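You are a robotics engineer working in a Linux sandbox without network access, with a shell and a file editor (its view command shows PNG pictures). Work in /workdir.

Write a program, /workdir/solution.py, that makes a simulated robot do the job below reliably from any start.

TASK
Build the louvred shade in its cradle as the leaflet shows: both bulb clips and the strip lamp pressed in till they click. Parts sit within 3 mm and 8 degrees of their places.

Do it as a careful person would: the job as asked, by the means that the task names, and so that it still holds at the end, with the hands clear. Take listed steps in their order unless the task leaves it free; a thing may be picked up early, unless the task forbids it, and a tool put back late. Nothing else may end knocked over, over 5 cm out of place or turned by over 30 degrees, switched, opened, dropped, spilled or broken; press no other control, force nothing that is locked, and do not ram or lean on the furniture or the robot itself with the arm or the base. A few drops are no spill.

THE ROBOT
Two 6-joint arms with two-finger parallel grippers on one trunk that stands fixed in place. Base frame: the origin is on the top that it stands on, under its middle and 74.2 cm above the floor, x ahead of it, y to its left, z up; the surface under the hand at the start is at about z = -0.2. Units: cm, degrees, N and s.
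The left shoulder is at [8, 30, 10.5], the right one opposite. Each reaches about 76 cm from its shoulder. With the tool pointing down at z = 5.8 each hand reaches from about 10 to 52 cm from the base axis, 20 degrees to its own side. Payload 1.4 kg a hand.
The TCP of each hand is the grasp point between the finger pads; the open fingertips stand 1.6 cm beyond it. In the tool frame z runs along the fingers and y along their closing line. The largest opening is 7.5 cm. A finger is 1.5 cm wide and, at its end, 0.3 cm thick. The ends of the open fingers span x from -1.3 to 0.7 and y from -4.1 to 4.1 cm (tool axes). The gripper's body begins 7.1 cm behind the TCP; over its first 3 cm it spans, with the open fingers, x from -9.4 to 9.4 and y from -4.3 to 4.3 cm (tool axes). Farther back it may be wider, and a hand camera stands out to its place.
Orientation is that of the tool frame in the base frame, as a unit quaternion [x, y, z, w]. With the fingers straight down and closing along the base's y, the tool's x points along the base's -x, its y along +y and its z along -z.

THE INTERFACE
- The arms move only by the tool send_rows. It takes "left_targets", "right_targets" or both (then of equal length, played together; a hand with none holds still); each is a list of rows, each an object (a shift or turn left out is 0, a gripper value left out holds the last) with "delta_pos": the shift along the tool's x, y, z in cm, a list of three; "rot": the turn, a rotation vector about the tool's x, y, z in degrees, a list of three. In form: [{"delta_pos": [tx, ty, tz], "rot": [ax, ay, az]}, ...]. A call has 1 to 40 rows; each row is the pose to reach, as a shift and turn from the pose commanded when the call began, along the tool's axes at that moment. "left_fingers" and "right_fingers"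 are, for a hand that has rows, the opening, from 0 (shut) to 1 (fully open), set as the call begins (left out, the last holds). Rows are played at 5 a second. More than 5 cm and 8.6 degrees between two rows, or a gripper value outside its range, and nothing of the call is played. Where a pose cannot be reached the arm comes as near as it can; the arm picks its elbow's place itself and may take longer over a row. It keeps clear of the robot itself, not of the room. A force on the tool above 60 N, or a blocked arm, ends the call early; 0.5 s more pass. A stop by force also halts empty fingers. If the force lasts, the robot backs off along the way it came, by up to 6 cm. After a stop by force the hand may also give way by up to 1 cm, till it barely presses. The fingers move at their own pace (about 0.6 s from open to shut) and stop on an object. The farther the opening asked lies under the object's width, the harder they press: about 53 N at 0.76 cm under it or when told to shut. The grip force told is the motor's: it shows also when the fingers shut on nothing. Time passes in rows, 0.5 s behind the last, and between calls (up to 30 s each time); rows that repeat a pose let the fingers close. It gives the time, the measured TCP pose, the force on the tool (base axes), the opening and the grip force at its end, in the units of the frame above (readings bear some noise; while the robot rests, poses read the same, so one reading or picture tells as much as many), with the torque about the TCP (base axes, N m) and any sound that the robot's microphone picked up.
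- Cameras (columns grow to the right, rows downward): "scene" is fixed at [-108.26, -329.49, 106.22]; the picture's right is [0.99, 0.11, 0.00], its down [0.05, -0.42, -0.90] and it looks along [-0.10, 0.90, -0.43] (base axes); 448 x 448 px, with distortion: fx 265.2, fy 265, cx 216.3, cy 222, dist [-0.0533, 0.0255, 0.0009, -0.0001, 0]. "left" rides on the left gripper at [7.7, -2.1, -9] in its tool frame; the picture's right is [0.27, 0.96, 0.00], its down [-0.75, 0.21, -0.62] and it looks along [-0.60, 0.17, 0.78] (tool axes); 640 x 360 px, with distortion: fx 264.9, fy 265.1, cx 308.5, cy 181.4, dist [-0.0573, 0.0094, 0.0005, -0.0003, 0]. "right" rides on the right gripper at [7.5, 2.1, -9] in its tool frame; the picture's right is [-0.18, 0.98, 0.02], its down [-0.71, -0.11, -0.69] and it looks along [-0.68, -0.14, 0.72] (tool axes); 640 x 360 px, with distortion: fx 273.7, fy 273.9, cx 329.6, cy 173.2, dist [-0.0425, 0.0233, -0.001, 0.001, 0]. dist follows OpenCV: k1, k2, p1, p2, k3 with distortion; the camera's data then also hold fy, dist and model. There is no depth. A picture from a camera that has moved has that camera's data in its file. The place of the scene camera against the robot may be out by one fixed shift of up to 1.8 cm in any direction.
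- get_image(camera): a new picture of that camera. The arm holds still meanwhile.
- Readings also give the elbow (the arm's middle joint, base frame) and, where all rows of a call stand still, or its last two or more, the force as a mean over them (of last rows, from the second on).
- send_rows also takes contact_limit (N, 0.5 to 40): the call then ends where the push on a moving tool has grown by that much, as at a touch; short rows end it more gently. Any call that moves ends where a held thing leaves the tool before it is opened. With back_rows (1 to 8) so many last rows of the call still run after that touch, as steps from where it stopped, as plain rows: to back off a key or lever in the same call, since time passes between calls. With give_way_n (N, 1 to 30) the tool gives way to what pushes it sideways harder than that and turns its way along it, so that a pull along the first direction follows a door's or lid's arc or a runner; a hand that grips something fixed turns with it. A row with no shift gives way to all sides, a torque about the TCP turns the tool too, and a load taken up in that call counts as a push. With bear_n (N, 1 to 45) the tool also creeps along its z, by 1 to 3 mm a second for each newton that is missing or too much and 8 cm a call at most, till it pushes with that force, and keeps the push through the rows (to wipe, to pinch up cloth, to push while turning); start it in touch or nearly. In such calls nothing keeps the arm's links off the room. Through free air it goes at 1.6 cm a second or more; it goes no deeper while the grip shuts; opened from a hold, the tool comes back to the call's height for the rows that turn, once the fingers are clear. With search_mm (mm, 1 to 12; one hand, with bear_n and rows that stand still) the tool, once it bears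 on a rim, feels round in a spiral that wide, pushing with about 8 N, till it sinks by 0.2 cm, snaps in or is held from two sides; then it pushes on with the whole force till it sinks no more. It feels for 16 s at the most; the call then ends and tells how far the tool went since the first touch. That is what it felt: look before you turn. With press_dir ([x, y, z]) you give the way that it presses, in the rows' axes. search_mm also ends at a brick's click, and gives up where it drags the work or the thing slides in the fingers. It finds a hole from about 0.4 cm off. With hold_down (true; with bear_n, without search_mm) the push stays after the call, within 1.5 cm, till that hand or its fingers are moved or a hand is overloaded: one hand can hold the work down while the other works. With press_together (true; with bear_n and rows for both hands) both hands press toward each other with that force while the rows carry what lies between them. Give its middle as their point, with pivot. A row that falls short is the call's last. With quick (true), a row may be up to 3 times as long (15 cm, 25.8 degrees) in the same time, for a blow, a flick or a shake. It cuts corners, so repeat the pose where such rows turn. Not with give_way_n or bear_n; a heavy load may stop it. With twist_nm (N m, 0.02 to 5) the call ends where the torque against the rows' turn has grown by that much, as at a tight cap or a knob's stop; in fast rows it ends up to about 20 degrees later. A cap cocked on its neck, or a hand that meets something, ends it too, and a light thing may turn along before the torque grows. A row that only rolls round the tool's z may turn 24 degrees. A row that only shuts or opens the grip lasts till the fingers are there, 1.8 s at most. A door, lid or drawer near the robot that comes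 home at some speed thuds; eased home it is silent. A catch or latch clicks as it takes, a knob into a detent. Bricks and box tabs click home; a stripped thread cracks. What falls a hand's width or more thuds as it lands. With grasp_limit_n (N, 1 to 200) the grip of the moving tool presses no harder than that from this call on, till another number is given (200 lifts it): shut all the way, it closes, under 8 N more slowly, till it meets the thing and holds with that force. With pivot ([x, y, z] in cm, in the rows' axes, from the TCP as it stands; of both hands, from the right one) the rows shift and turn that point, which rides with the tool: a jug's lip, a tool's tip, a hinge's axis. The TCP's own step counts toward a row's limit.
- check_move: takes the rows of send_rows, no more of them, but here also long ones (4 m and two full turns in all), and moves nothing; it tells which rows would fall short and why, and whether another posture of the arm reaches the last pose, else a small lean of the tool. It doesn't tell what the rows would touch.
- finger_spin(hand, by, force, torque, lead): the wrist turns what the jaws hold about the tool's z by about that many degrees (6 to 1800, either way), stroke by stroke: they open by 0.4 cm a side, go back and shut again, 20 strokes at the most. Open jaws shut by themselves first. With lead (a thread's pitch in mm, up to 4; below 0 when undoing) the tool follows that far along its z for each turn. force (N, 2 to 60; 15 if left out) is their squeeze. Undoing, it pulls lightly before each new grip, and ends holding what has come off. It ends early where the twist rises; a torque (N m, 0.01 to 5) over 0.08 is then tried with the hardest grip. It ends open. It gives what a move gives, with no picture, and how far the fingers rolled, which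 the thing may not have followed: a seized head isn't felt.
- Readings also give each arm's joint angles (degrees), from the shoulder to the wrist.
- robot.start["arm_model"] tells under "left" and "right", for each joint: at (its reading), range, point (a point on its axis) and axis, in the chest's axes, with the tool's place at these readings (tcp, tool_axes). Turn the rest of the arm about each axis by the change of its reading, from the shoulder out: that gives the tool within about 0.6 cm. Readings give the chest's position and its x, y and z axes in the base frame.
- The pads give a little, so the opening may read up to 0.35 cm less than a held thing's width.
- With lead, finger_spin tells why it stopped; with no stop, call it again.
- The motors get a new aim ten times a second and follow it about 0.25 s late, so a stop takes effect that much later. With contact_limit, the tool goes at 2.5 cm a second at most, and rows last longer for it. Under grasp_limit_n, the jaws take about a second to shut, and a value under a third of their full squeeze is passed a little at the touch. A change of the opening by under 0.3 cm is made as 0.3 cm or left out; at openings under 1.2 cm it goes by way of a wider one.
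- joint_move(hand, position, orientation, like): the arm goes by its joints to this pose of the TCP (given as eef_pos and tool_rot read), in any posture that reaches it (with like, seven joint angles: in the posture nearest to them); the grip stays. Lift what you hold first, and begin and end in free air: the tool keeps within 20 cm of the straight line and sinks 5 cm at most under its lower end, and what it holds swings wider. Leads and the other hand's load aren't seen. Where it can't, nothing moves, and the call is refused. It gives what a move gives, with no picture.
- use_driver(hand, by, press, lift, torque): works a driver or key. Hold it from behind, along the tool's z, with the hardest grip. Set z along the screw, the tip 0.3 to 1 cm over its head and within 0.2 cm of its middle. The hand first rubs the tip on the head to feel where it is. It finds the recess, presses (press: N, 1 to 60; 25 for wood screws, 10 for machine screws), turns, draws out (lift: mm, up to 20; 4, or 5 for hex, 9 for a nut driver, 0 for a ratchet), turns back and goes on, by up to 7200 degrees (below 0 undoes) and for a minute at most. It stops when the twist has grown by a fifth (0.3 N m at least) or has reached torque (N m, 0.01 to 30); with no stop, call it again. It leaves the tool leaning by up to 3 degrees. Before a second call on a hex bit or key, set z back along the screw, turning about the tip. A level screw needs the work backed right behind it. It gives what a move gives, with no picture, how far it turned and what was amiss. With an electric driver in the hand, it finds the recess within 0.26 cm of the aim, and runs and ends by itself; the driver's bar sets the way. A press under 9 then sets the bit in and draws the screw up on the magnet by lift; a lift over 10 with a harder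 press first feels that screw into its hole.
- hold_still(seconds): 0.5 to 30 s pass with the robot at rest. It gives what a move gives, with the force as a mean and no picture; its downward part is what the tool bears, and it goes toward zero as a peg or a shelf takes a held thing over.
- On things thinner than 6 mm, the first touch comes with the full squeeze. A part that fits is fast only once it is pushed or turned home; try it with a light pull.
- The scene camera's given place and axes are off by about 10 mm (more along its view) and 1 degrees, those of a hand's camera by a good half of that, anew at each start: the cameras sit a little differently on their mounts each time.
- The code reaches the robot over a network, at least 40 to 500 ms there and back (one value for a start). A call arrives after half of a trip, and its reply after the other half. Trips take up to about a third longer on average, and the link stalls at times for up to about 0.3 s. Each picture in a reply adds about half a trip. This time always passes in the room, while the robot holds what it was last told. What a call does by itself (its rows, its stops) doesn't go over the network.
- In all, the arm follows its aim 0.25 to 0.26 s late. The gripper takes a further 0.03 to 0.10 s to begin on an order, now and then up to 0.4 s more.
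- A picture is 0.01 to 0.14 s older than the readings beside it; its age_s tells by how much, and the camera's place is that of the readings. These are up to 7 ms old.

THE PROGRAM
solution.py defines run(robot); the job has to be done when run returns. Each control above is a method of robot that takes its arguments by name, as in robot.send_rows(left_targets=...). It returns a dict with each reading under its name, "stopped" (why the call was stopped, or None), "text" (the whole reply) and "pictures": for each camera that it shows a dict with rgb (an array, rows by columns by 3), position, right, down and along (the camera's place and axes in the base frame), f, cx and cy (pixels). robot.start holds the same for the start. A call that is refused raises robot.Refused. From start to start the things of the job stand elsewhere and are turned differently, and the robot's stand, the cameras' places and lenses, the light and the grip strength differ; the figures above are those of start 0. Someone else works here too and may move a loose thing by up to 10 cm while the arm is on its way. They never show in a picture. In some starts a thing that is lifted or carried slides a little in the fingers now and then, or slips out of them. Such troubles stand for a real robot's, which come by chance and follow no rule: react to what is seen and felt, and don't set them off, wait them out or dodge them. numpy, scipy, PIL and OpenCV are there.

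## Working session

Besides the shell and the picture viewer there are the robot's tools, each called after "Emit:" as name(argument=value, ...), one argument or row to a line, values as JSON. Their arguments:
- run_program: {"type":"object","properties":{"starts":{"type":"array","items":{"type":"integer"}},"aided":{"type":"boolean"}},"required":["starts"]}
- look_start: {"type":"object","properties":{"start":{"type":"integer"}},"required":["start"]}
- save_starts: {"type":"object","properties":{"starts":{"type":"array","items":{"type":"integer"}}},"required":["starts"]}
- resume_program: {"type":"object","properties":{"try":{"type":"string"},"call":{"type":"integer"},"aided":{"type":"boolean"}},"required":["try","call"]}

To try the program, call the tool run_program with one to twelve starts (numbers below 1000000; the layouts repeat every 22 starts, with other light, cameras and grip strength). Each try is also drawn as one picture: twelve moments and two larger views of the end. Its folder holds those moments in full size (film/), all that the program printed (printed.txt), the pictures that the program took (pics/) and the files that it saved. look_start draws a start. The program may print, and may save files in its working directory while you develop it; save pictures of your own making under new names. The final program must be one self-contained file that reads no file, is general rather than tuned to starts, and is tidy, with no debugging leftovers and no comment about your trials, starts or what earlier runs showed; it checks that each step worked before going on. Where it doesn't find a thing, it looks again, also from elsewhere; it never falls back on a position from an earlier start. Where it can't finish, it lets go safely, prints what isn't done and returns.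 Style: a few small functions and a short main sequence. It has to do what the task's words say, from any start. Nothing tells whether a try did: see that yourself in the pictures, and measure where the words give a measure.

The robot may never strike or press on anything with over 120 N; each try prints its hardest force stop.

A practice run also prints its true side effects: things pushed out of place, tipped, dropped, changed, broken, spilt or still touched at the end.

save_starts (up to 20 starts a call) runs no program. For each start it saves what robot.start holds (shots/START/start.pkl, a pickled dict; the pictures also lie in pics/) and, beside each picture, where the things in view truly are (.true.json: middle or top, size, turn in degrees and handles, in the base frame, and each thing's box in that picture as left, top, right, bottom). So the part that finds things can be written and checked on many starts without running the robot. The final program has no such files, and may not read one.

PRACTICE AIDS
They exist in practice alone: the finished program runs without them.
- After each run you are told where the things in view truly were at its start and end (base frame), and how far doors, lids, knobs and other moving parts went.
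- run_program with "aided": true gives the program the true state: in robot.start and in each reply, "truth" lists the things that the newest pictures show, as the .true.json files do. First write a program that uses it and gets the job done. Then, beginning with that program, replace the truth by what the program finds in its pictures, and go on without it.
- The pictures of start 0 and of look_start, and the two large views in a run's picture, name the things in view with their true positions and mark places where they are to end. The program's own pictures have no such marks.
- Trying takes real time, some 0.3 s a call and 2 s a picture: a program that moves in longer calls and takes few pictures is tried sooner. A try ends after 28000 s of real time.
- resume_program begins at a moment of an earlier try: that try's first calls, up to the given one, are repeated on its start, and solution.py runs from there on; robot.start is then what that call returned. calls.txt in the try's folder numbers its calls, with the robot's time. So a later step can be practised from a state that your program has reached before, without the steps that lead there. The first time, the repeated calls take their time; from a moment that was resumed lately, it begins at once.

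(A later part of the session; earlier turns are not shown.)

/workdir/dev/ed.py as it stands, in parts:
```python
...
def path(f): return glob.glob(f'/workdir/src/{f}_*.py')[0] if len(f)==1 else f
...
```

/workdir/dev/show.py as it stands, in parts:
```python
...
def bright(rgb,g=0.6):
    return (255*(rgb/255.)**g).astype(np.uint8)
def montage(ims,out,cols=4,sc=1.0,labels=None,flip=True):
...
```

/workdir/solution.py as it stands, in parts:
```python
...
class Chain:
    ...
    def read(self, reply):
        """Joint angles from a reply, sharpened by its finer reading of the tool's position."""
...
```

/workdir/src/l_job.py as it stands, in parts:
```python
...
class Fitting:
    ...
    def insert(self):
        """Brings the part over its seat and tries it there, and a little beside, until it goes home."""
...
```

Emit:
run_program(
  starts=[242,243,244,245,246,247,248,271,250,251,252],
)

```text
start 242: the program ran to its end; ended at 1169 s after 570 calls; force stops 0; side effects: none; picture: runs/054_start242/film.png
truly, at the start (base frame, cm): slotted trough middle [27.1, 20.4, 2.5], turned 53.0 degrees; brass louvre middle [37.6, -26.0, 1.6], turned 5.0 degrees; brass louvre middle [40.6, -25.8, 1.6], turned 5.0 degrees; brass louvre middle [43.5, -25.5, 1.6], turned 5.0 degrees; brass louvre middle [46.4, -25.3, 1.6], turned 5.0 degrees; brass louvre middle [49.2, -25.1, 1.6], turned 5.0 degrees; walnut end cheek middle [31.7, -26.5, 3.4], turned 5.0 degrees; walnut end cheek middle [52.2, -24.8, 3.4], turned 5.0 degrees; bulb clip middle [39.5, -36.1, 0.6], turned 39.0 degrees; strip lamp middle [47.8, 1.9, 1.9], turned -85.0 degrees; dimmer packet middle [29.0, -39.8, 1.1], turned -47.0 degrees; white spares box inner wall middle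 [41.5, -52.7, -0.1], turned to 0.0 degrees (shut 90.0, open 0.0); white spares box wall top middle [40.6, -55.2, -0.1], turned to 0.0 degrees (shut 90.0, open 0.0); white spares box front wall middle [39.7, -57.7, -0.1], turned to -0.0 degrees (shut 90.0, open 0.0); leaflet middle [61.2, 3.8, 13.0], turned -85.0 degrees; white spares box left front ear middle [51.9, -62.1, -0.1], turned to -0.0 degrees (shut 90.0, open 0.0)
truly, at the end (base frame, cm): slotted trough middle [36.5, -2.0, 3.7], turned -86.0 degrees; reflector strip middle [36.5, -2.0, 1.9], turned 94.0 degrees; brass louvre middle [36.8, -6.7, 6.2], turned 94.0 degrees; brass louvre middle [37.0, -9.7, 6.2], turned 94.0 degrees; brass louvre middle [36.1, 2.7, 6.2], turned 94.0 degrees; brass louvre middle [36.4, -0.4, 6.2], turned 94.0 degrees; brass louvre middle [36.6, -3.6, 6.2], turned 94.0 degrees; brass louvre middle [36.0, 5.8, 6.2], turned 94.0 degrees; walnut end cheek middle [35.6, 10.8, 4.5], turned -86.0 degrees; walnut end cheek middle [37.4, -14.7, 4.5], turned 95.0 degrees; bulb clip middle [35.7, 8.7, 2.8], turned -86.0 degrees; bulb clip middle [37.3, -12.7, 2.8], turned 94.0 degrees; strip lamp middle [36.5, -2.0, 3.3], turned -86.0 degrees; dimmer packet middle [29.0, -39.8, 1.1], turned -47.0 degrees; white spares box right front ear middle [27.6, -52.9, -0.1], turned to -0.0 degrees (shut 90.0, open 0.0); white spares box inner wall middle [41.5, -52.7, -0.1], turned to 0.0 degrees (shut 90.0, open 0.0)
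truly, parts that move: white spares box inner wall turns from 90 (shut) to 0 (open) degrees: 0 at the start, 0 to 0 on the way, 0 at the end; white spares box wall top turns from 90 (shut) to 0 (open) degrees: 0 at the start, 0 to 0 on the way, 0 at the end; white spares box front wall turns from 90 (shut) to 0 (open) degrees: -0 at the start, -0 to -0 on the way, -0 at the end; white spares box left front ear turns from 90 (shut) to 0 (open) degrees: -0 at the start, -0 to -0 on the way, -0 at the end; white spares box right front ear turns from 90 (shut) to 0 (open) degrees: -0 at the start, -0 to -0 on the way, -0 at the end; white spares box right side turns from 90 (shut) to 0 (open) degrees: 0 at the start, 0 to 0 on the way, 0 at the end; white spares box back wall turns from 90 (shut) to 0 (open) degrees: -0 at the start, -0 to -0 on the way, -0 at the end; white spares box right back ear turns from 90 (shut) to 0 (open) degrees: 0 at the start, 0 to 0 on the way, 0 at the end
clip: the arm fell short
The shade is built.

start 243: the program ran to its end; ended at 1333 s after 591 calls; force stops 0; side effects: none; picture: runs/054_start243/film.png
truly, at the start (base frame, cm): slotted trough middle [28.6, 21.9, 2.1], turned -160.0 degrees; brass louvre middle [36.6, -26.2, 1.2], turned 6.0 degrees; brass louvre middle [39.3, -25.9, 1.2], turned 6.0 degrees; brass louvre middle [42.1, -25.6, 1.2], turned 6.0 degrees; brass louvre middle [44.9, -25.3, 1.2], turned 6.0 degrees; brass louvre middle [47.6, -25.0, 1.2], turned 6.0 degrees; brass louvre middle [50.4, -24.7, 1.2], turned 6.0 degrees; walnut end cheek middle [33.7, -26.5, 2.9], turned 6.0 degrees; walnut end cheek middle [53.1, -24.4, 2.9], turned 6.0 degrees; strip lamp middle [48.6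, 2.3, 1.6], turned -84.0 degrees; dimmer packet middle [31.3, -38.8, 0.8], turned -37.0 degrees; white spares box right front ear middle [31.1, -52.4, -0.4], turned to -0.0 degrees (shut 90.0, open 0.0); white spares box inner wall middle [44.9, -54.6, -0.4], turned to 0.0 degrees (shut 90.0, open 0.0); white spares box wall top middle [43.6, -56.9, -0.4], turned to 0.0 degrees (shut 90.0, open 0.0); white spares box front wall middle [42.2, -59.2, -0.4], turned to -0.0 degrees (shut 90.0, open 0.0); leaflet middle [62.6, 3.3, 12.7], turned -82.0 degrees
truly, at the end (base frame, cm): slotted trough middle [37.3, -2.0, 3.2], turned 96.0 degrees; reflector strip middle [37.3, -2.0, 1.5], turned -84.0 degrees; brass louvre middle [37.8, -6.4, 5.6], turned 96.0 degrees; brass louvre middle [36.8, 2.5, 5.6], turned 96.0 degrees; brass louvre middle [37.2, -0.5, 5.6], turned 96.0 degrees; brass louvre middle [37.5, -3.4, 5.6], turned 96.0 degrees; brass louvre middle [36.5, 5.4, 5.6], turned 96.0 degrees; brass louvre middle [38.1, -9.4, 5.6], turned 96.0 degrees; walnut end cheek middle [36.1, 10.1, 4.0], turned 96.0 degrees; walnut end cheek middle [38.6, -14.1, 4.0], turned 96.0 degrees; bulb clip middle [36.3, 8.2, 2.4], turned 96.0 degrees; strip lamp middle [37.3, -2.0, 2.9], turned -84.0 degrees; dimmer packet middle [31.3, -38.8, 0.8], turned -37.0 degrees; white spares box right front ear middle [31.1, -52.4, -0.4], turned to -0.0 degrees (shut 90.0, open 0.0); white spares box right side middle [26.4, -60.4, -0.4], turned to 0.0 degrees (shut 90.0, open 0.0); white spares box inner wall middle [44.9, -54.6, -0.4], turned to 0.0 degrees (shut 90.0, open 0.0)
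truly, parts that move: white spares box right front ear turns from 90 (shut) to 0 (open) degrees: -0 at the start, -0 to -0 on the way, -0 at the end; white spares box inner wall turns from 90 (shut) to 0 (open) degrees: 0 at the start, 0 to 0 on the way, 0 at the end; white spares box wall top turns from 90 (shut) to 0 (open) degrees: 0 at the start, 0 to 0 on the way, 0 at the end; white spares box front wall turns from 90 (shut) to 0 (open) degrees: -0 at the start, -0 to -0 on the way, -0 at the end; white spares box right side turns from 90 (shut) to 0 (open) degrees: 0 at the start, 0 to 0 on the way, 0 at the end; white spares box back wall turns from 90 (shut) to 0 (open) degrees: -0 at the start, -0 to -0 on the way, -0 at the end; white spares box right back ear turns from 90 (shut) to 0 (open) degrees: 0 at the start, 0 to 0 on the way, 0 at the end; white spares box right lid wing turns from 90 (shut) to 0 (open) degrees: 0 at the start, 0 to 0 on the way, 0 at the end
trough: it is not where it was
The shade is built.

start 244: the program ran to its end; ended at 1333 s after 675 calls; force stops 0; side effects: none; picture: runs/054_start244/film.png
truly, at the start (base frame, cm): slotted trough middle [36.4, 24.3, 1.7], turned 151.0 degrees; brass louvre middle [35.4, -28.7, 0.8], turned 1.0 degrees; brass louvre middle [38.3, -28.6, 0.8], turned 1.0 degrees; brass louvre middle [41.1, -28.6, 0.8], turned 1.0 degrees; brass louvre middle [43.8, -28.6, 0.8], turned 1.0 degrees; brass louvre middle [46.8, -28.5, 0.8], turned 1.0 degrees; brass louvre middle [49.4, -28.5, 0.8], turned 1.0 degrees; walnut end cheek middle [32.6, -28.7, 2.5], turned 1.0 degrees; walnut end cheek middle [52.3, -28.4, 2.5], turned 1.0 degrees; strip lamp middle [50.2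, -1.5, 1.1], turned -89.0 degrees; dimmer packet middle [34.5, -42.6, 1.3], turned -12.0 degrees; white spares box inner wall middle [35.5, -52.1, -0.8], turned to 0.0 degrees (shut 90.0, open 0.0); white spares box wall top middle [35.1, -54.7, -0.8], turned to 0.0 degrees (shut 90.0, open 0.0); white spares box front wall middle [34.8, -57.3, -0.8], turned to -0.0 degrees (shut 90.0, open 0.0); white spares box left front ear middle [47.7, -58.9, -0.8], turned to -0.0 degrees (shut 90.0, open 0.0); leaflet middle [64.3, 0.7, 12.3], turned -88.0 degrees
truly, at the end (base frame, cm): slotted trough middle [38.6, -4.7, 2.8], turned 91.0 degrees; brass louvre middle [38.7, -9.2, 5.2], turned 91.0 degrees; brass louvre middle [38.5, -0.2, 5.2], turned 91.0 degrees; brass louvre middle [38.5, 2.8, 5.2], turned 91.0 degrees; brass louvre middle [38.7, -12.1, 5.2], turned 91.0 degrees; brass louvre middle [38.6, -3.2, 5.2], turned 91.0 degrees; brass louvre middle [38.6, -6.2, 5.2], turned 91.0 degrees; walnut end cheek middle [38.5, 7.6, 3.6], turned -89.0 degrees; walnut end cheek middle [38.8, -17.0, 3.6], turned 91.0 degrees; strip lamp middle [38.6, -4.7, 2.5], turned -89.0 degrees; dimmer packet middle [34.5, -42.6, 1.3], turned -12.0 degrees; white spares box inner wall middle [35.5, -52.1, -0.8], turned to 0.0 degrees (shut 90.0, open 0.0); white spares box wall top middle [35.1, -54.7, -0.8], turned to 0.0 degrees (shut 90.0, open 0.0); white spares box front wall middle [34.8, -57.3, -0.8], turned to -0.0 degrees (shut 90.0, open 0.0); white spares box middle [33.5, -66.3, -0.8], turned 172.0 degrees; white spares box left front ear middle [47.7, -58.9, -0.8], turned to -0.0 degrees (shut 90.0, open 0.0)
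truly, parts that move: white spares box inner wall turns from 90 (shut) to 0 (open) degrees: 0 at the start, 0 to 0 on the way, 0 at the end; white spares box wall top turns from 90 (shut) to 0 (open) degrees: 0 at the start, 0 to 0 on the way, 0 at the end; white spares box front wall turns from 90 (shut) to 0 (open) degrees: -0 at the start, -0 to -0 on the way, -0 at the end; white spares box left front ear turns from 90 (shut) to 0 (open) degrees: -0 at the start, -0 to -0 on the way, -0 at the end; white spares box right front ear turns from 90 (shut) to 0 (open) degrees: -0 at the start, -0 to -0 on the way, -0 at the end; white spares box back wall turns from 90 (shut) to 0 (open) degrees: -0 at the start, -0 to -0 on the way, -0 at the end; white spares box right side turns from 90 (shut) to 0 (open) degrees: 0 at the start, 0 to 0 on the way, 0 at the end
louvre: it is not in its seat
The shade is built.

start 245: the program ran to its end; ended at 1183 s after 588 calls; force stops 0; side effects: none; picture: runs/054_start245/film.png
truly, at the start (base frame, cm): slotted trough middle [25.4, 30.0, 2.7], turned 93.0 degrees; reflector strip middle [21.1, -5.8, 0.6], turned -98.0 degrees; brass louvre middle [33.3, -29.9, 1.7], turned 2.0 degrees; brass louvre middle [36.3, -29.7, 1.7], turned 2.0 degrees; brass louvre middle [39.1, -29.6, 1.7], turned 2.0 degrees; brass louvre middle [42.2, -29.5, 1.7], turned 2.0 degrees; brass louvre middle [45.0, -29.4, 1.7], turned 2.0 degrees; walnut end cheek middle [27.2, -30.1, 3.6], turned 2.0 degrees; walnut end cheek middle [48.1, -29.3, 3.6], turned 2.0 degrees; bulb clip middle [36.2, -39.5, 0.8], turned 60.0 degrees; strip lamp middle [44.6, -2.4, 2.1], turned -88.0 degrees; dimmer packet middle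 [23.6, -42.1, 1.3], turned -20.0 degrees; leaflet middle [59.1, -1.8, 13.1], turned -87.0 degrees; white spares box inner wall middle [36.5, -62.1, 0.0], turned to 0.0 degrees (shut 90.0, open 0.0); white spares box wall top middle [36.2, -64.7, 0.0], turned to 0.0 degrees (shut 90.0, open 0.0); white spares box front wall middle [35.8, -67.4, 0.0], turned to -0.0 degrees (shut 90.0, open 0.0)
truly, at the end (base frame, cm): slotted trough middle [33.2, -5.9, 3.9], turned 92.0 degrees; reflector strip middle [33.2, -5.9, 2.0], turned -88.0 degrees; brass louvre middle [33.4, -10.7, 6.4], turned 92.0 degrees; brass louvre middle [33.5, -13.9, 6.4], turned 92.0 degrees; brass louvre middle [33.2, -7.5, 6.4], turned 92.0 degrees; brass louvre middle [33.1, -4.3, 6.4], turned 92.0 degrees; brass louvre middle [32.9, -1.1, 6.4], turned 92.0 degrees; brass louvre middle [32.9, 2.0, 6.4], turned 92.0 degrees; walnut end cheek middle [32.7, 7.1, 4.8], turned 92.0 degrees; walnut end cheek middle [33.7, -18.9, 4.8], turned 92.0 degrees; bulb clip middle [33.6, -16.8, 3.0], turned 92.0 degrees; bulb clip middle [32.8, 5.1, 3.0], turned 92.0 degrees; strip lamp middle [33.2, -5.9, 3.5], turned -88.0 degrees; dimmer packet middle [23.6, -42.1, 1.3], turned -20.0 degrees; white spares box inner wall middle [36.5, -62.1, 0.0], turned to 0.0 degrees (shut 90.0, open 0.0); white spares box right front ear middle [23.0, -65.6, 0.0], turned to -0.0 degrees (shut 90.0, open 0.0)
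truly, parts that move: white spares box inner wall turns from 90 (shut) to 0 (open) degrees: 0 at the start, 0 to 0 on the way, 0 at the end; white spares box wall top turns from 90 (shut) to 0 (open) degrees: 0 at the start, 0 to 0 on the way, 0 at the end; white spares box front wall turns from 90 (shut) to 0 (open) degrees: -0 at the start, -0 to -0 on the way, -0 at the end; white spares box right side turns from 90 (shut) to 0 (open) degrees: 0 at the start, 0 to 0 on the way, 0 at the end; white spares box right front ear turns from 90 (shut) to 0 (open) degrees: -0 at the start, -0 to -0 on the way, -0 at the end; white spares box left front ear turns from 90 (shut) to 0 (open) degrees: -0 at the start, -0 to -0 on the way, -0 at the end
louvre: it is not in its seat
The shade is built.

start 246: the program ran to its end; ended at 1317 s after 651 calls; force stops 0; side effects: none; picture: runs/054_start246/film.png
truly, at the start (base frame, cm): slotted trough middle [23.7, 25.2, 2.9], turned 94.0 degrees; brass louvre middle [35.2, -29.2, 1.9], turned 3.0 degrees; brass louvre middle [38.5, -29.0, 1.9], turned 3.0 degrees; brass louvre middle [41.5, -28.8, 1.9], turned 3.0 degrees; brass louvre middle [44.6, -28.6, 1.9], turned 3.0 degrees; brass louvre middle [47.8, -28.5, 1.9], turned 3.0 degrees; brass louvre middle [50.9, -28.3, 1.9], turned 3.0 degrees; walnut end cheek middle [32.1, -29.4, 3.8], turned 3.0 degrees; walnut end cheek middle [54.1, -28.1, 3.8], turned 3.0 degrees; strip lamp middle [45.3, 3.6, 1.2], turned -84.0 degrees; dimmer packet middle [38.5, -43.9, 1.3], turned -9.0 degrees; white spares box inner wall middle [40.4, -54.7, 0.1], turned to 0.0 degrees (shut 90.0, open 0.0); white spares box wall top middle [40.4, -57.4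, 0.1], turned to 0.0 degrees (shut 90.0, open 0.0); white spares box front wall middle [40.4, -60.0, 0.1], turned to -0.0 degrees (shut 90.0, open 0.0); white spares box left front ear middle [53.4, -59.9, 0.1], turned to -0.0 degrees (shut 90.0, open 0.0); leaflet middle [64.0, 2.1, 13.2], turned -87.0 degrees
truly, at the end (base frame, cm): slotted trough middle [38.2, -5.0, 4.1], turned 93.0 degrees; brass louvre middle [38.0, -3.3, 6.8], turned -87.0 degrees; brass louvre middle [38.2, -6.7, 6.8], turned -87.0 degrees; brass louvre middle [38.4, -10.0, 6.8], turned -87.0 degrees; brass louvre middle [38.6, -13.4, 6.8], turned 93.0 degrees; brass louvre middle [37.7, 3.4, 6.8], turned 93.0 degrees; brass louvre middle [37.8, 0.0, 6.8], turned 93.0 degrees; walnut end cheek middle [37.4, 8.8, 5.1], turned -86.0 degrees; walnut end cheek middle [39.0, -18.7, 5.1], turned 93.0 degrees; strip lamp middle [38.2, -5.0, 3.8], turned -87.0 degrees; dimmer packet middle [38.5, -43.9, 1.3], turned -9.0 degrees; white spares box right front ear middle [27.4, -59.8, 0.1], turned to -0.0 degrees (shut 90.0, open 0.0); white spares box inner wall middle [40.4, -54.7, 0.1], turned to 0.0 degrees (shut 90.0, open 0.0); white spares box wall top middle [40.4, -57.4, 0.1], turned to 0.0 degrees (shut 90.0, open 0.0); white spares box front wall middle [40.4, -60.0, 0.1], turned to -0.0 degrees (shut 90.0, open 0.0); white spares box right side middle [27.3, -69.0, 0.1], turned to 0.0 degrees (shut 90.0, open 0.0)
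truly, parts that move: white spares box inner wall turns from 90 (shut) to 0 (open) degrees: 0 at the start, 0 to 0 on the way, 0 at the end; white spares box wall top turns from 90 (shut) to 0 (open) degrees: 0 at the start, 0 to 0 on the way, 0 at the end; white spares box front wall turns from 90 (shut) to 0 (open) degrees: -0 at the start, -0 to -0 on the way, -0 at the end; white spares box left front ear turns from 90 (shut) to 0 (open) degrees: -0 at the start, -0 to -0 on the way, -0 at the end; white spares box right side turns from 90 (shut) to 0 (open) degrees: 0 at the start, 0 to 0 on the way, 0 at the end; white spares box right front ear turns from 90 (shut) to 0 (open) degrees: -0 at the start, -0 to -0 on the way, -0 at the end
clip: the fingers missed it
lamp: there is no way to move it
lamp: the fingers missed it
The shade is built.

start 247: the program ran to its end; ended at 1030 s after 518 calls; force stops 0; side effects: none; picture: runs/054_start247/film.png
truly, at the start (base frame, cm): slotted trough middle [40.6, 21.7, 2.7], turned -172.0 degrees; brass louvre middle [35.0, -34.3, 1.7], turned -5.0 degrees; brass louvre middle [38.0, -34.6, 1.7], turned -5.0 degrees; brass louvre middle [40.9, -34.8, 1.7], turned -5.0 degrees; brass louvre middle [44.2, -35.1, 1.7], turned -5.0 degrees; brass louvre middle [47.1, -35.3, 1.7], turned -5.0 degrees; walnut end cheek middle [28.8, -33.8, 3.6], turned -5.0 degrees; walnut end cheek middle [50.2, -35.6, 3.6], turned -5.0 degrees; bulb clip middle [41.8, -44.1, 0.8], turned 133.0 degrees; strip lamp middle [49.7, -8.4, 2.1], turned -95.0 degrees; dimmer packet middle [27.1, -45.2, 1.3], turned 7.0 degrees; leaflet middle [63.5, -9.5, 13.1], turned -95.0 degrees; white spares box inner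 wall middle [28.7, -56.6, 0.0], turned to 0.0 degrees (shut 90.0, open 0.0); white spares box wall top middle [28.4, -59.2, 0.0], turned to 0.0 degrees (shut 90.0, open 0.0); white spares box left front ear middle [41.0, -63.2, 0.0], turned to -0.0 degrees (shut 90.0, open 0.0); white spares box front wall middle [28.1, -61.8, 0.0], turned to -0.0 degrees (shut 90.0, open 0.0)
truly, at the end (base frame, cm): slotted trough middle [37.9, -10.4, 3.9], turned 85.0 degrees; reflector strip middle [37.8, -10.4, 2.1], turned 85.0 degrees; brass louvre middle [37.7, -12.0, 6.6], turned 85.0 degrees; brass louvre middle [37.4, -15.2, 6.6], turned 85.0 degrees; brass louvre middle [37.1, -18.5, 6.6], turned 85.0 degrees; brass louvre middle [38.0, -8.7, 6.6], turned 86.0 degrees; brass louvre middle [38.2, -5.5, 6.6], turned 85.0 degrees; brass louvre middle [38.5, -2.2, 6.6], turned 85.0 degrees; walnut end cheek middle [39.0, 3.0, 4.9], turned 85.0 degrees; walnut end cheek middle [36.8, -23.8, 4.9], turned 85.0 degrees; bulb clip middle [37.0, -21.6, 3.0], turned -94.0 degrees; bulb clip middle [38.8, 0.9, 3.0], turned -95.0 degrees; strip lamp middle [37.9, -10.4, 3.6], turned -94.0 degrees; dimmer packet middle [27.1, -45.2, 1.3], turned 7.0 degrees; white spares box inner wall middle [28.7, -56.6, 0.0], turned to 0.0 degrees (shut 90.0, open 0.0); white spares box wall top middle [28.4, -59.2, 0.0], turned to 0.0 degrees (shut 90.0, open 0.0)
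truly, parts that move: white spares box inner wall turns from 90 (shut) to 0 (open) degrees: 0 at the start, 0 to 0 on the way, 0 at the end; white spares box wall top turns from 90 (shut) to 0 (open) degrees: 0 at the start, 0 to 0 on the way, 0 at the end; white spares box left front ear turns from 90 (shut) to 0 (open) degrees: -0 at the start, -0 to -0 on the way, -0 at the end; white spares box front wall turns from 90 (shut) to 0 (open) degrees: -0 at the start, -0 to -0 on the way, -0 at the end; white spares box right side turns from 90 (shut) to 0 (open) degrees: 0 at the start, 0 to 0 on the way, 0 at the end; white spares box left side turns from 90 (shut) to 0 (open) degrees: 0 at the start, 0 to 0 on the way, 0 at the end; white spares box back wall turns from 90 (shut) to 0 (open) degrees: -0 at the start, -0 to -0 on the way, -0 at the end; white spares box lid turns from 90 (shut) to 0 (open) degrees: 0 at the start, 0 to 0 on the way, 0 at the end
The shade is built.

start 248: the program ran to its end; ended at 1066 s after 570 calls; force stops 0; side effects: none; picture: runs/054_start248/film.png
truly, at the start (base frame, cm): slotted trough middle [28.0, 25.2, 2.7], turned 8.0 degrees; reflector strip middle [18.9, -4.2, 0.4], turned 118.0 degrees; brass louvre middle [34.7, -24.5, 1.6], turned 7.0 degrees; brass louvre middle [37.9, -24.1, 1.6], turned 7.0 degrees; brass louvre middle [41.2, -23.8, 1.6], turned 7.0 degrees; brass louvre middle [44.4, -23.4, 1.6], turned 7.0 degrees; brass louvre middle [47.8, -23.0, 1.6], turned 7.0 degrees; brass louvre middle [50.8, -22.6, 1.6], turned 7.0 degrees; walnut end cheek middle [31.6, -24.9, 3.6], turned 7.0 degrees; walnut end cheek middle [54.2, -22.2, 3.6], turned 7.0 degrees; strip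 lamp middle [47.4, 7.0, 2.0], turned -83.0 degrees; dimmer packet middle [41.0, -42.0, 1.1], turned -37.0 degrees; white spares box inner wall middle [38.8, -50.3, -0.2], turned to 0.0 degrees (shut 90.0, open 0.0); white spares box wall top middle [38.6, -52.9, -0.2], turned to 0.0 degrees (shut 90.0, open 0.0); white spares box front wall middle [38.4, -55.6, -0.2], turned to -0.0 degrees (shut 90.0, open 0.0); leaflet middle [61.5, 5.8, 12.9], turned -83.0 degrees
truly, at the end (base frame, cm): slotted trough middle [36.5, -0.2, 4.0], turned -83.0 degrees; reflector strip middle [36.5, -0.3, 2.0], turned 97.0 degrees; brass louvre middle [37.5, -8.9, 6.7], turned 97.0 degrees; brass louvre middle [36.7, -2.0, 6.7], turned -83.0 degrees; brass louvre middle [37.2, -5.4, 6.7], turned 97.0 degrees; brass louvre middle [36.3, 1.4, 6.7], turned 97.0 degrees; brass louvre middle [35.9, 4.9, 6.7], turned 97.0 degrees; brass louvre middle [35.5, 8.3, 6.7], turned 97.0 degrees; walnut end cheek middle [34.9, 13.9, 4.9], turned -83.0 degrees; walnut end cheek middle [38.2, -14.3, 4.9], turned 97.0 degrees; bulb clip middle [35.2, 11.6, 3.0], turned 98.0 degrees; bulb clip middle [37.9, -12.1, 3.0], turned -82.0 degrees; strip lamp middle [36.5, -0.2, 3.6], turned -83.0 degrees; dimmer packet middle [41.0, -42.0, 1.1], turned -37.0 degrees; white spares box inner wall middle [38.8, -50.3, -0.2], turned to 0.0 degrees (shut 90.0, open 0.0); white spares box wall top middle [38.6, -52.9, -0.2], turned to 0.0 degrees (shut 90.0, open 0.0)
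truly, parts that move: white spares box inner wall turns from 90 (shut) to 0 (open) degrees: 0 at the start, 0 to 0 on the way, 0 at the end; white spares box wall top turns from 90 (shut) to 0 (open) degrees: 0 at the start, 0 to 0 on the way, 0 at the end; white spares box front wall turns from 90 (shut) to 0 (open) degrees: -0 at the start, -0 to -0 on the way, -0 at the end; white spares box right front ear turns from 90 (shut) to 0 (open) degrees: -0 at the start, -0 to -0 on the way, -0 at the end; white spares box left front ear turns from 90 (shut) to 0 (open) degrees: -0 at the start, -0 to -0 on the way, -0 at the end; white spares box right side turns from 90 (shut) to 0 (open) degrees: 0 at the start, 0 to 0 on the way, 0 at the end; white spares box back wall turns from 90 (shut) to 0 (open) degrees: -0 at the start, -0 to -0 on the way, -0 at the end; white spares box left side turns from 90 (shut) to 0 (open) degrees: 0 at the start, 0 to 0 on the way, 0 at the end
The shade is built.

start 271: the program ran to its end; ended at 1457 s after 618 calls; force stops 0; side effects: none; picture: runs/054_start271/film.png
truly, at the start (base frame, cm): slotted trough middle [33.5, 23.7, 2.3], turned -52.0 degrees; reflector strip middle [19.8, -7.4, 0.3], turned -111.0 degrees; brass louvre middle [33.3, -30.3, 1.4], turned -2.0 degrees; brass louvre middle [36.3, -30.4, 1.4], turned -2.0 degrees; brass louvre middle [39.2, -30.5, 1.4], turned -2.0 degrees; brass louvre middle [41.9, -30.6, 1.4], turned -2.0 degrees; brass louvre middle [44.9, -30.6, 1.4], turned -2.0 degrees; brass louvre middle [47.6, -30.7, 1.4], turned -2.0 degrees; walnut end cheek middle [30.6, -30.3, 3.1], turned -2.0 degrees; walnut end cheek middle [50.5, -30.8, 3.1],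 turned -2.0 degrees; bulb clip middle [45.9, -19.4, 0.5], turned 55.0 degrees; strip lamp middle [49.3, -3.8, 1.7], turned -92.0 degrees; dimmer packet middle [30.8, -42.3, 1.1], turned -40.0 degrees; white spares box inner wall middle [31.0, -54.9, -0.2], turned to 0.0 degrees (shut 90.0, open 0.0); white spares box wall top middle [30.7, -57.6, -0.2], turned to 0.0 degrees (shut 90.0, open 0.0); white spares box left front ear middle [43.5, -61.1, -0.2], turned to -0.0 degrees (shut 90.0, open 0.0)
truly, at the end (base frame, cm): slotted trough middle [37.7, -6.4, 3.4], turned -92.0 degrees; brass louvre middle [37.6, -8.0, 5.8], turned 88.0 degrees; brass louvre middle [37.5, -10.9, 5.8], turned 88.0 degrees; brass louvre middle [37.4, -14.0, 5.8], turned 88.0 degrees; brass louvre middle [37.8, 1.2, 5.8], turned 88.0 degrees; brass louvre middle [37.7, -4.9, 5.8], turned 88.0 degrees; brass louvre middle [37.8, -1.8, 5.8], turned 88.0 degrees; walnut end cheek middle [38.0, 6.0, 4.3], turned -91.0 degrees; walnut end cheek middle [37.3, -18.9, 4.3], turned 88.0 degrees; strip lamp middle [37.7, -6.3, 3.1], turned -92.0 degrees; dimmer packet middle [30.8, -42.3, 1.1], turned -40.0 degrees; white spares box inner wall middle [31.0, -54.9, -0.2], turned to 0.0 degrees (shut 90.0, open 0.0); white spares box wall top middle [30.7, -57.6, -0.2], turned to 0.0 degrees (shut 90.0, open 0.0); white spares box front wall middle [30.5, -60.3, -0.2], turned to -0.0 degrees (shut 90.0, open 0.0); white spares box left front ear middle [43.5, -61.1, -0.2], turned to -0.0 degrees (shut 90.0, open 0.0); white spares box right side middle [16.8, -68.2, -0.2], turned to 0.0 degrees (shut 90.0, open 0.0)
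truly, parts that move: white spares box inner wall turns from 90 (shut) to 0 (open) degrees: 0 at the start, 0 to 0 on the way, 0 at the end; white spares box wall top turns from 90 (shut) to 0 (open) degrees: 0 at the start, 0 to 0 on the way, 0 at the end; white spares box left front ear turns from 90 (shut) to 0 (open) degrees: -0 at the start, -0 to -0 on the way, -0 at the end; white spares box front wall turns from 90 (shut) to 0 (open) degrees: -0 at the start, -0 to -0 on the way, -0 at the end; white spares box right front ear turns from 90 (shut) to 0 (open) degrees: -0 at the start, -0 to -0 on the way, -0 at the end; white spares box right side turns from 90 (shut) to 0 (open) degrees: 0 at the start, 0 to 0 on the way, 0 at the end; white spares box left side turns from 90 (shut) to 0 (open) degrees: 0 at the start, 0 to 0 on the way, 0 at the end; white spares box back wall turns from 90 (shut) to 0 (open) degrees: -0 at the start, -0 to -0 on the way, -0 at the end
clip: there is no way to move it
The shade is built.

start 250: the program ran to its end; ended at 1226 s after 628 calls; force stops 0; side effects: none; picture: runs/054_start250/film.png
truly, at the start (base frame, cm): slotted trough middle [33.8, 19.8, 2.3], turned -139.0 degrees; reflector strip middle [19.4, -2.1, 0.1], turned -175.0 degrees; brass louvre middle [33.9, -29.0, 1.3], turned 0.0 degrees; brass louvre middle [37.1, -29.1, 1.3], turned 0.0 degrees; brass louvre middle [40.2, -29.1, 1.3], turned 0.0 degrees; brass louvre middle [43.1, -29.1, 1.3], turned 0.0 degrees; brass louvre middle [46.3, -29.1, 1.3], turned 0.0 degrees; brass louvre middle [49.2, -29.1, 1.3], turned 0.0 degrees; walnut end cheek middle [30.9, -29.0, 3.2], turned 0.0 degrees; walnut end cheek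 middle [52.3, -29.1, 3.2], turned 0.0 degrees; bulb clip middle [45.9, -3.2, 0.4], turned -135.0 degrees; strip lamp middle [49.8, -2.1, 1.7], turned -90.0 degrees; dimmer packet middle [36.5, -43.4, 0.8], turned -47.0 degrees; white spares box inner wall middle [37.9, -56.0, -0.4], turned to 0.0 degrees (shut 90.0, open 0.0); white spares box wall top middle [36.9, -58.4, -0.4], turned to 0.0 degrees (shut 90.0, open 0.0); white spares box front wall middle [35.9, -60.9, -0.4], turned to -0.0 degrees (shut 90.0, open 0.0)
truly, at the end (base frame, cm): slotted trough middle [38.2, -5.0, 3.5], turned 90.0 degrees; reflector strip middle [38.2, -5.1, 1.7], turned -90.0 degrees; brass louvre middle [38.1, -10.0, 6.1], turned 90.0 degrees; brass louvre middle [38.1, -6.7, 6.1], turned 90.0 degrees; brass louvre middle [38.0, -13.2, 6.1], turned 89.0 degrees; brass louvre middle [38.1, -3.4, 6.1], turned -90.0 degrees; brass louvre middle [38.2, 3.1, 6.1], turned 90.0 degrees; brass louvre middle [38.2, -0.2, 6.1], turned 89.0 degrees; walnut end cheek middle [38.3, 8.3, 4.4], turned -90.0 degrees; walnut end cheek middle [38.0, -18.4, 4.4], turned 90.0 degrees; bulb clip middle [38.1, -16.2, 2.6], turned -90.0 degrees; bulb clip middle [38.2, 6.2, 2.6], turned 90.0 degrees; strip lamp middle [38.2, -5.0, 3.2], turned -90.0 degrees; dimmer packet middle [36.5, -43.4, 0.8], turned -47.0 degrees; white spares box inner wall middle [37.9, -56.0, -0.4], turned to 0.0 degrees (shut 90.0, open 0.0); white spares box wall top middle [36.9, -58.4, -0.4], turned to 0.0 degrees (shut 90.0, open 0.0)
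truly, parts that move: white spares box inner wall turns from 90 (shut) to 0 (open) degrees: 0 at the start, 0 to 0 on the way, 0 at the end; white spares box wall top turns from 90 (shut) to 0 (open) degrees: 0 at the start, 0 to 0 on the way, 0 at the end; white spares box front wall turns from 90 (shut) to 0 (open) degrees: -0 at the start, -0 to -0 on the way, -0 at the end; white spares box right side turns from 90 (shut) to 0 (open) degrees: 0 at the start, 0 to 0 on the way, 0 at the end; white spares box right front ear turns from 90 (shut) to 0 (open) degrees: -0 at the start, -0 to -0 on the way, -0 at the end; white spares box back wall turns from 90 (shut) to 0 (open) degrees: -0 at the start, -0 to -0 on the way, -0 at the end; white spares box right back ear turns from 90 (shut) to 0 (open) degrees: 0 at the start, 0 to 0 on the way, 0 at the end; white spares box left front ear turns from 90 (shut) to 0 (open) degrees: -0 at the start, -0 to -0 on the way, -0 at the end
clip: it is not where it was
The shade is built.

start 251: the program ran to its end; ended at 1006 s after 535 calls; force stops 0; side effects: none; picture: runs/054_start251/film.png
truly, at the start (base frame, cm): slotted trough middle [27.3, 28.7, 2.1], turned -175.0 degrees; reflector strip middle [14.0, 5.4, -0.1], turned -82.0 degrees; brass louvre middle [34.7, -28.0, 1.1], turned 4.0 degrees; brass louvre middle [37.8, -27.8, 1.1], turned 4.0 degrees; brass louvre middle [40.7, -27.7, 1.1], turned 4.0 degrees; brass louvre middle [44.0, -27.4, 1.1], turned 4.0 degrees; brass louvre middle [46.9, -27.3, 1.1], turned 4.0 degrees; walnut end cheek middle [28.5, -28.5, 3.0], turned 4.0 degrees; walnut end cheek middle [50.1, -27.0, 3.0], turned 4.0 degrees; strip lamp middle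 [45.4, -0.3, 1.5], turned -86.0 degrees; dimmer packet middle [34.9, -43.6, 0.5], turned -2.0 degrees; white spares box inner wall middle [38.5, -53.6, -0.6], turned to 0.0 degrees (shut 90.0, open 0.0); white spares box wall top middle [38.1, -56.3, -0.6], turned to 0.0 degrees (shut 90.0, open 0.0); white spares box front wall middle [37.7, -58.9, -0.6], turned to -0.0 degrees (shut 90.0, open 0.0); leaflet middle [59.0, 0.9, 12.5], turned -85.0 degrees; white spares box left front ear middle [50.6, -60.6, -0.6], turned to -0.0 degrees (shut 90.0, open 0.0)
truly, at the end (base frame, cm): slotted trough middle [34.1, -4.0, 3.3], turned 94.0 degrees; reflector strip middle [34.0, -4.0, 1.5], turned -86.0 degrees; brass louvre middle [34.4, -8.9, 6.0], turned 94.0 degrees; brass louvre middle [34.1, -5.7, 6.0], turned 94.0 degrees; brass louvre middle [34.6, -12.3, 6.0], turned 93.0 degrees; brass louvre middle [33.9, -2.4, 6.0], turned 94.0 degrees; brass louvre middle [33.5, 4.2, 6.0], turned 94.0 degrees; brass louvre middle [33.8, 1.0, 6.0], turned 94.0 degrees; walnut end cheek middle [33.2, 9.4, 4.3], turned 94.0 degrees; walnut end cheek middle [35.0, -17.5, 4.3], turned 94.0 degrees; bulb clip middle [34.8, -15.3, 2.4], turned 94.0 degrees; bulb clip middle [33.4, 7.3, 2.4], turned -87.0 degrees; strip lamp middle [34.1, -4.0, 3.0], turned -86.0 degrees; dimmer packet middle [34.9, -43.6, 0.5], turned -2.0 degrees; white spares box inner wall middle [38.5, -53.6, -0.6], turned to 0.0 degrees (shut 90.0, open 0.0); white spares box wall top middle [38.1, -56.3, -0.6], turned to 0.0 degrees (shut 90.0, open 0.0)
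truly, parts that move: white spares box inner wall turns from 90 (shut) to 0 (open) degrees: 0 at the start, 0 to 0 on the way, 0 at the end; white spares box wall top turns from 90 (shut) to 0 (open) degrees: 0 at the start, 0 to 0 on the way, 0 at the end; white spares box front wall turns from 90 (shut) to 0 (open) degrees: -0 at the start, -0 to -0 on the way, -0 at the end; white spares box left front ear turns from 90 (shut) to 0 (open) degrees: -0 at the start, -0 to -0 on the way, -0 at the end; white spares box right side turns from 90 (shut) to 0 (open) degrees: 0 at the start, 0 to 0 on the way, 0 at the end; white spares box right front ear turns from 90 (shut) to 0 (open) degrees: -0 at the start, -0 to -0 on the way, -0 at the end; white spares box left side turns from 90 (shut) to 0 (open) degrees: 0 at the start, 0 to 0 on the way, 0 at the end; white spares box back wall turns from 90 (shut) to 0 (open) degrees: -0 at the start, -0 to -0 on the way, -0 at the end
The shade is built.

start 252: the program ran to its end; ended at 1665 s after 730 calls; force stops 0; side effects: none; picture: runs/054_start252/film.png
truly, at the start (base frame, cm): slotted trough middle [38.7, 25.8, 2.9], turned 10.0 degrees; brass louvre middle [34.5, -31.3, 1.9], turned 1.0 degrees; brass louvre middle [37.8, -31.2, 1.9], turned 1.0 degrees; brass louvre middle [40.9, -31.1, 1.9], turned 1.0 degrees; brass louvre middle [43.9, -31.1, 1.9], turned 1.0 degrees; brass louvre middle [47.2, -31.0, 1.9], turned 1.0 degrees; brass louvre middle [50.1, -30.9, 1.9], turned 1.0 degrees; walnut end cheek middle [31.4, -31.3, 3.8], turned 1.0 degrees; walnut end cheek middle [53.4, -30.9, 3.8], turned 1.0 degrees; bulb clip middle [44.7, -24.2, 0.9], turned 169.0 degrees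; strip lamp middle [49.9, -3.9, 2.3], turned -89.0 degrees; dimmer packet middle [28.2, -50.5, 1.4], turned -19.0 degrees; white spares box left front ear middle [41.3, -60.2, 0.1], turned to -0.0 degrees (shut 90.0, open 0.0); leaflet middle [64.1, -3.2, 13.2], turned -87.0 degrees; white spares box inner wall middle [27.4, -61.0, 0.1], turned to 0.0 degrees (shut 90.0, open 0.0); white spares box wall top middle [28.5, -63.4, 0.1], turned to 0.0 degrees (shut 90.0, open 0.0)
truly, at the end (base frame, cm): slotted trough middle [38.3, -7.2, 4.1], turned -89.0 degrees; reflector strip middle [38.3, -7.1, 2.2], turned 91.0 degrees; brass louvre middle [38.3, -8.8, 6.8], turned 92.0 degrees; brass louvre middle [38.5, -15.5, 6.8], turned 91.0 degrees; brass louvre middle [38.3, -5.5, 6.8], turned -89.0 degrees; brass louvre middle [38.4, -12.2, 6.8], turned 92.0 degrees; brass louvre middle [38.2, -2.1, 6.8], turned 91.0 degrees; brass louvre middle [38.1, 1.2, 6.8], turned 91.0 degrees; walnut end cheek middle [38.0, 6.5, 5.1], turned 91.0 degrees; walnut end cheek middle [38.7, -20.9, 5.1], turned -89.0 degrees; bulb clip middle [38.1, 4.3, 3.2], turned 91.0 degrees; bulb clip middle [38.6, -18.7, 3.2], turned -89.0 degrees; strip lamp middle [38.3, -7.2, 3.8], turned -89.0 degrees; dimmer packet middle [28.2, -50.5, 1.4], turned -19.0 degrees; white spares box inner wall middle [27.4, -61.0, 0.1], turned to 0.0 degrees (shut 90.0, open 0.0); white spares box wall top middle [28.5, -63.4, 0.1], turned to 0.0 degrees (shut 90.0, open 0.0)
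truly, parts that move: white spares box left front ear turns from 90 (shut) to 0 (open) degrees: -0 at the start, -0 to -0 on the way, -0 at the end; white spares box inner wall turns from 90 (shut) to 0 (open) degrees: 0 at the start, 0 to 0 on the way, 0 at the end; white spares box wall top turns from 90 (shut) to 0 (open) degrees: 0 at the start, 0 to 0 on the way, 0 at the end; white spares box front wall turns from 90 (shut) to 0 (open) degrees: -0 at the start, -0 to -0 on the way, -0 at the end; white spares box back wall turns from 90 (shut) to 0 (open) degrees: -0 at the start, -0 to -0 on the way, -0 at the end; white spares box left side turns from 90 (shut) to 0 (open) degrees: 0 at the start, 0 to 0 on the way, 0 at the end; white spares box right front ear turns from 90 (shut) to 0 (open) degrees: -0 at the start, -0 to -0 on the way, -0 at the end
clip: it is not where it was
clip: there is no way to move it
The shade is built.
```

```bash
cd /workdir && cmp solution.py bak/solution_052.py && echo same && cat dev/last.py && wc -l solution.py && python -c "import ast;ast.parse(open('solution.py').read());print('ok')" && grep -n "truth\|open(\|pickle\|imwrite\|\.save" solution.py | head
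```

```text
same
"""last.py RUNPREFIX k: the k-th last picture of each try"""
import sys,glob,os,cv2,numpy as np
sys.path.insert(0,'/workdir/dev')
from show import *
ims=[];lab=[]
for d in sorted(glob.glob('/workdir/runs/'+sys.argv[1]+'_*')):
    fs=sorted(glob.glob(d+'/pics/*.png'),key=lambda f:int(os.path.basename(f).split('_')[0]))
    f=fs[-int(sys.argv[2])]
    ims.append(cv2.resize(bright(cv2.imread(f)[...,::-1].copy()),None,fx=.85,fy=.85,interpolation=cv2.INTER_AREA)[::-1,::-1]); lab.append(d[-3:])
montage(ims,'/workdir/pics/m.png',3,1,lab,flip=False)
2137 solution.py
ok
1252:    start, results = world.save(), []
1260:            results.append((likeness(world, near, body), world.save()))
1296:    start, results, (small, large) = world.save(), [], spreads
1309:        results.append((support - doubt, world.save()))
1916:        world, T, start = self.world, self.world.pose(self.part), self.world.save()
2108:        start, results = world.save(), []
2114:            results.append((world.support(views, part) * 0.7 ** len(results), world.save()))
```

```bash
cd /workdir && ls -d runs/054_* && ls runs/054_*244* && ls runs/054_*244*/film && python dev/last.py 054 1 && cp pics/m.png pics/m_054_1.png && python dev/last.py 054 2 && cp pics/m.png pics/m_054_2.png
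```

```text
runs/054_start242
runs/054_start243
runs/054_start244
runs/054_start245
runs/054_start246
runs/054_start247
runs/054_start248
runs/054_start250
runs/054_start251
runs/054_start252
runs/054_start271
calls.txt
film
film.png
pics
printed.txt
solution.py
00_0s.png
01_37s.png
02_80s.png
03_154s.png
04_217s.png
05_302s.png
06_471s.png
07_656s.png
08_863s.png
09_1012s.png
10_1187s.png
11_1333s.png
```

View /workdir/pics/m_054_1.png

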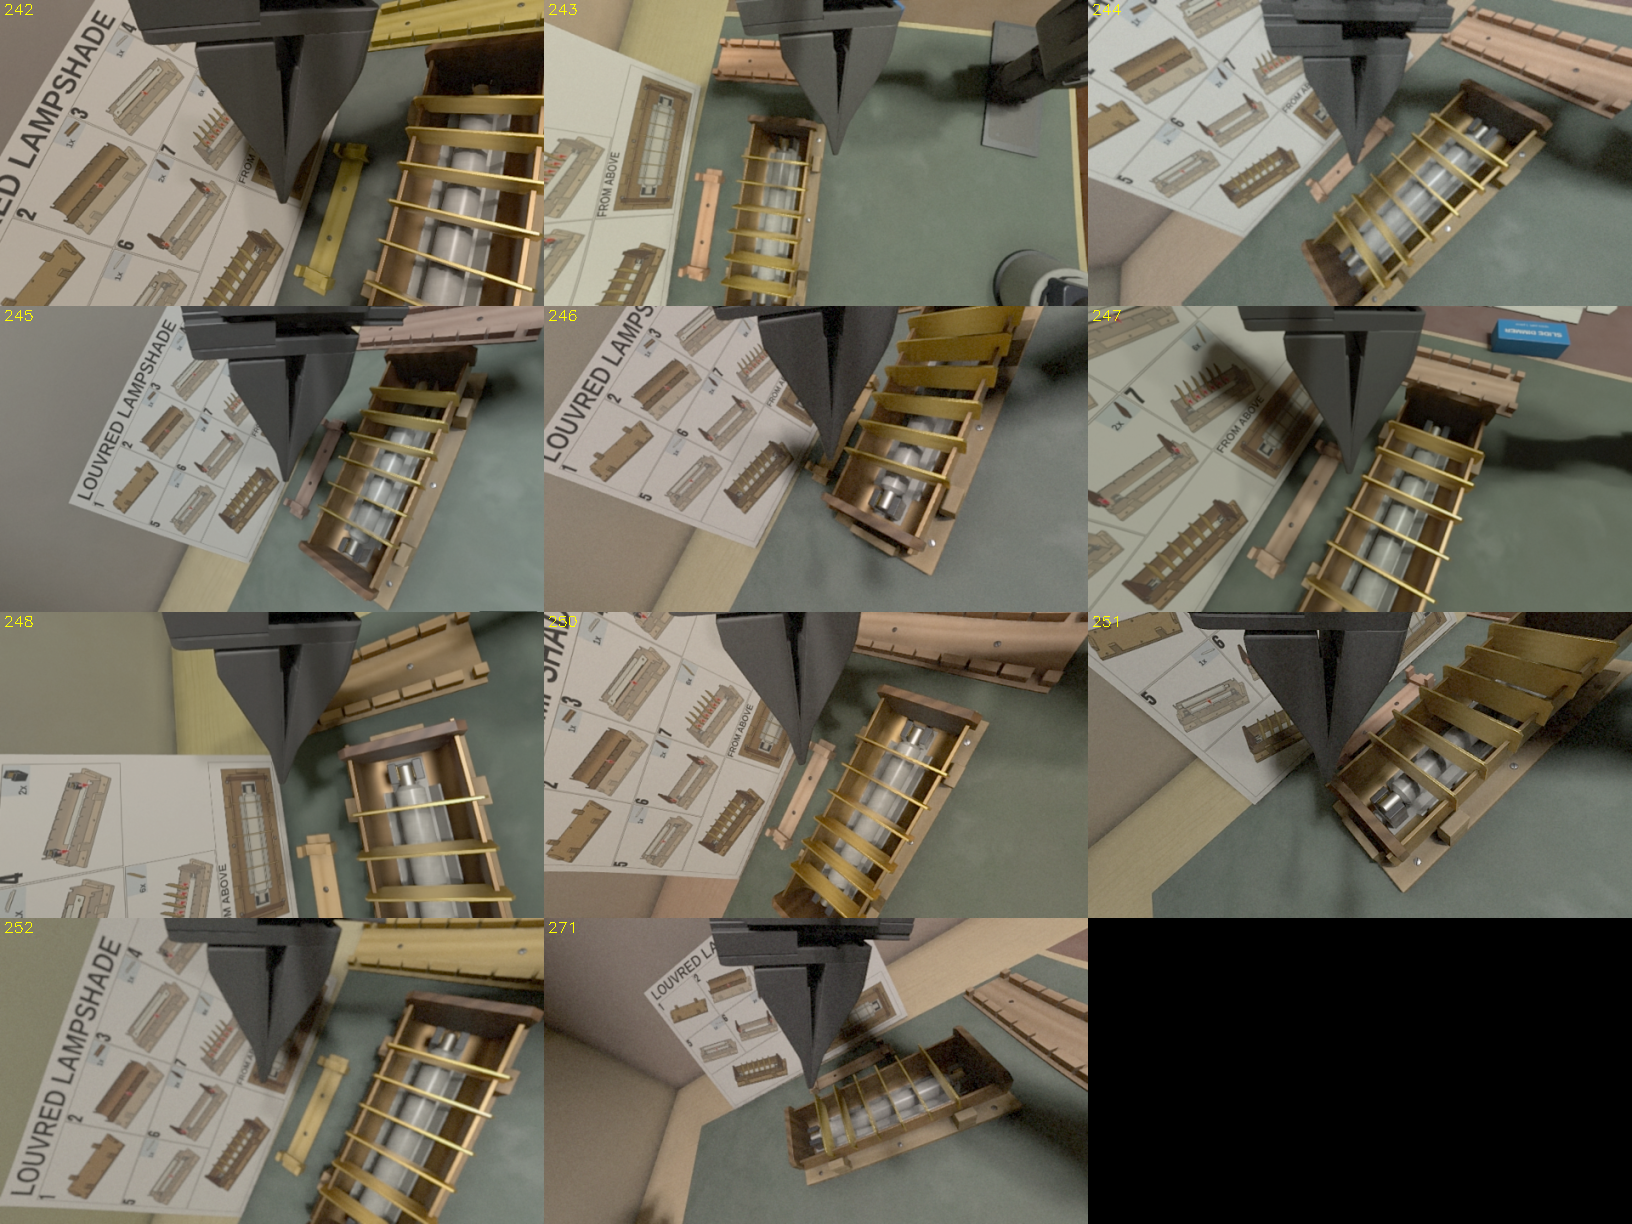

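```bash
cd /workdir && cat > dev/last4.py <<'EOF'
import sys,glob,os,cv2,numpy as np
sys.path.insert(0,'/workdir/dev')
from show import *
ims=[];lab=[]
for s in (243,244,246,271):
    d=f'/workdir/runs/054_start{s}'
    fs=sorted([f for f in glob.glob(d+'/pics/*.png') if 'scene' not in f],key=lambda f:int(os.path.basename(f).split('_')[0]))
    for k in (1,2,3):
        f=fs[-k]
        ims.append(np.ascontiguousarray(bright(cv2.imread(f)[...,::-1].copy())[::-1,::-1])); lab.append(f'{s} {os.path.basename(f)}')
montage(ims,'/workdir/pics/m4.png',3,1,lab,flip=False)
EOF
python dev/last4.py; for s in 243 244 246 271; do echo "== $s"; cat runs/054_start$s/printed.txt | head -20; grep -ci click runs/054_start$s/calls.txt; tail -2 runs/054_start$s/calls.txt | cut -c1-200; done
```

```text
== 243
trough: it is not where it was
The shade is built.
0
590 1322.5 s get_image
591 1333.1 s send_rows
== 244
louvre: it is not in its seat
The shade is built.
0
674 1328.2 s get_image
675 1332.8 s send_rows
== 246
clip: the fingers missed it
lamp: there is no way to move it
lamp: the fingers missed it
The shade is built.
0
650 1306.0 s get_image
651 1316.9 s send_rows
== 271
clip: there is no way to move it
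The shade is built.
0
617 1452.4 s get_image
618 1457.0 s send_rows
```

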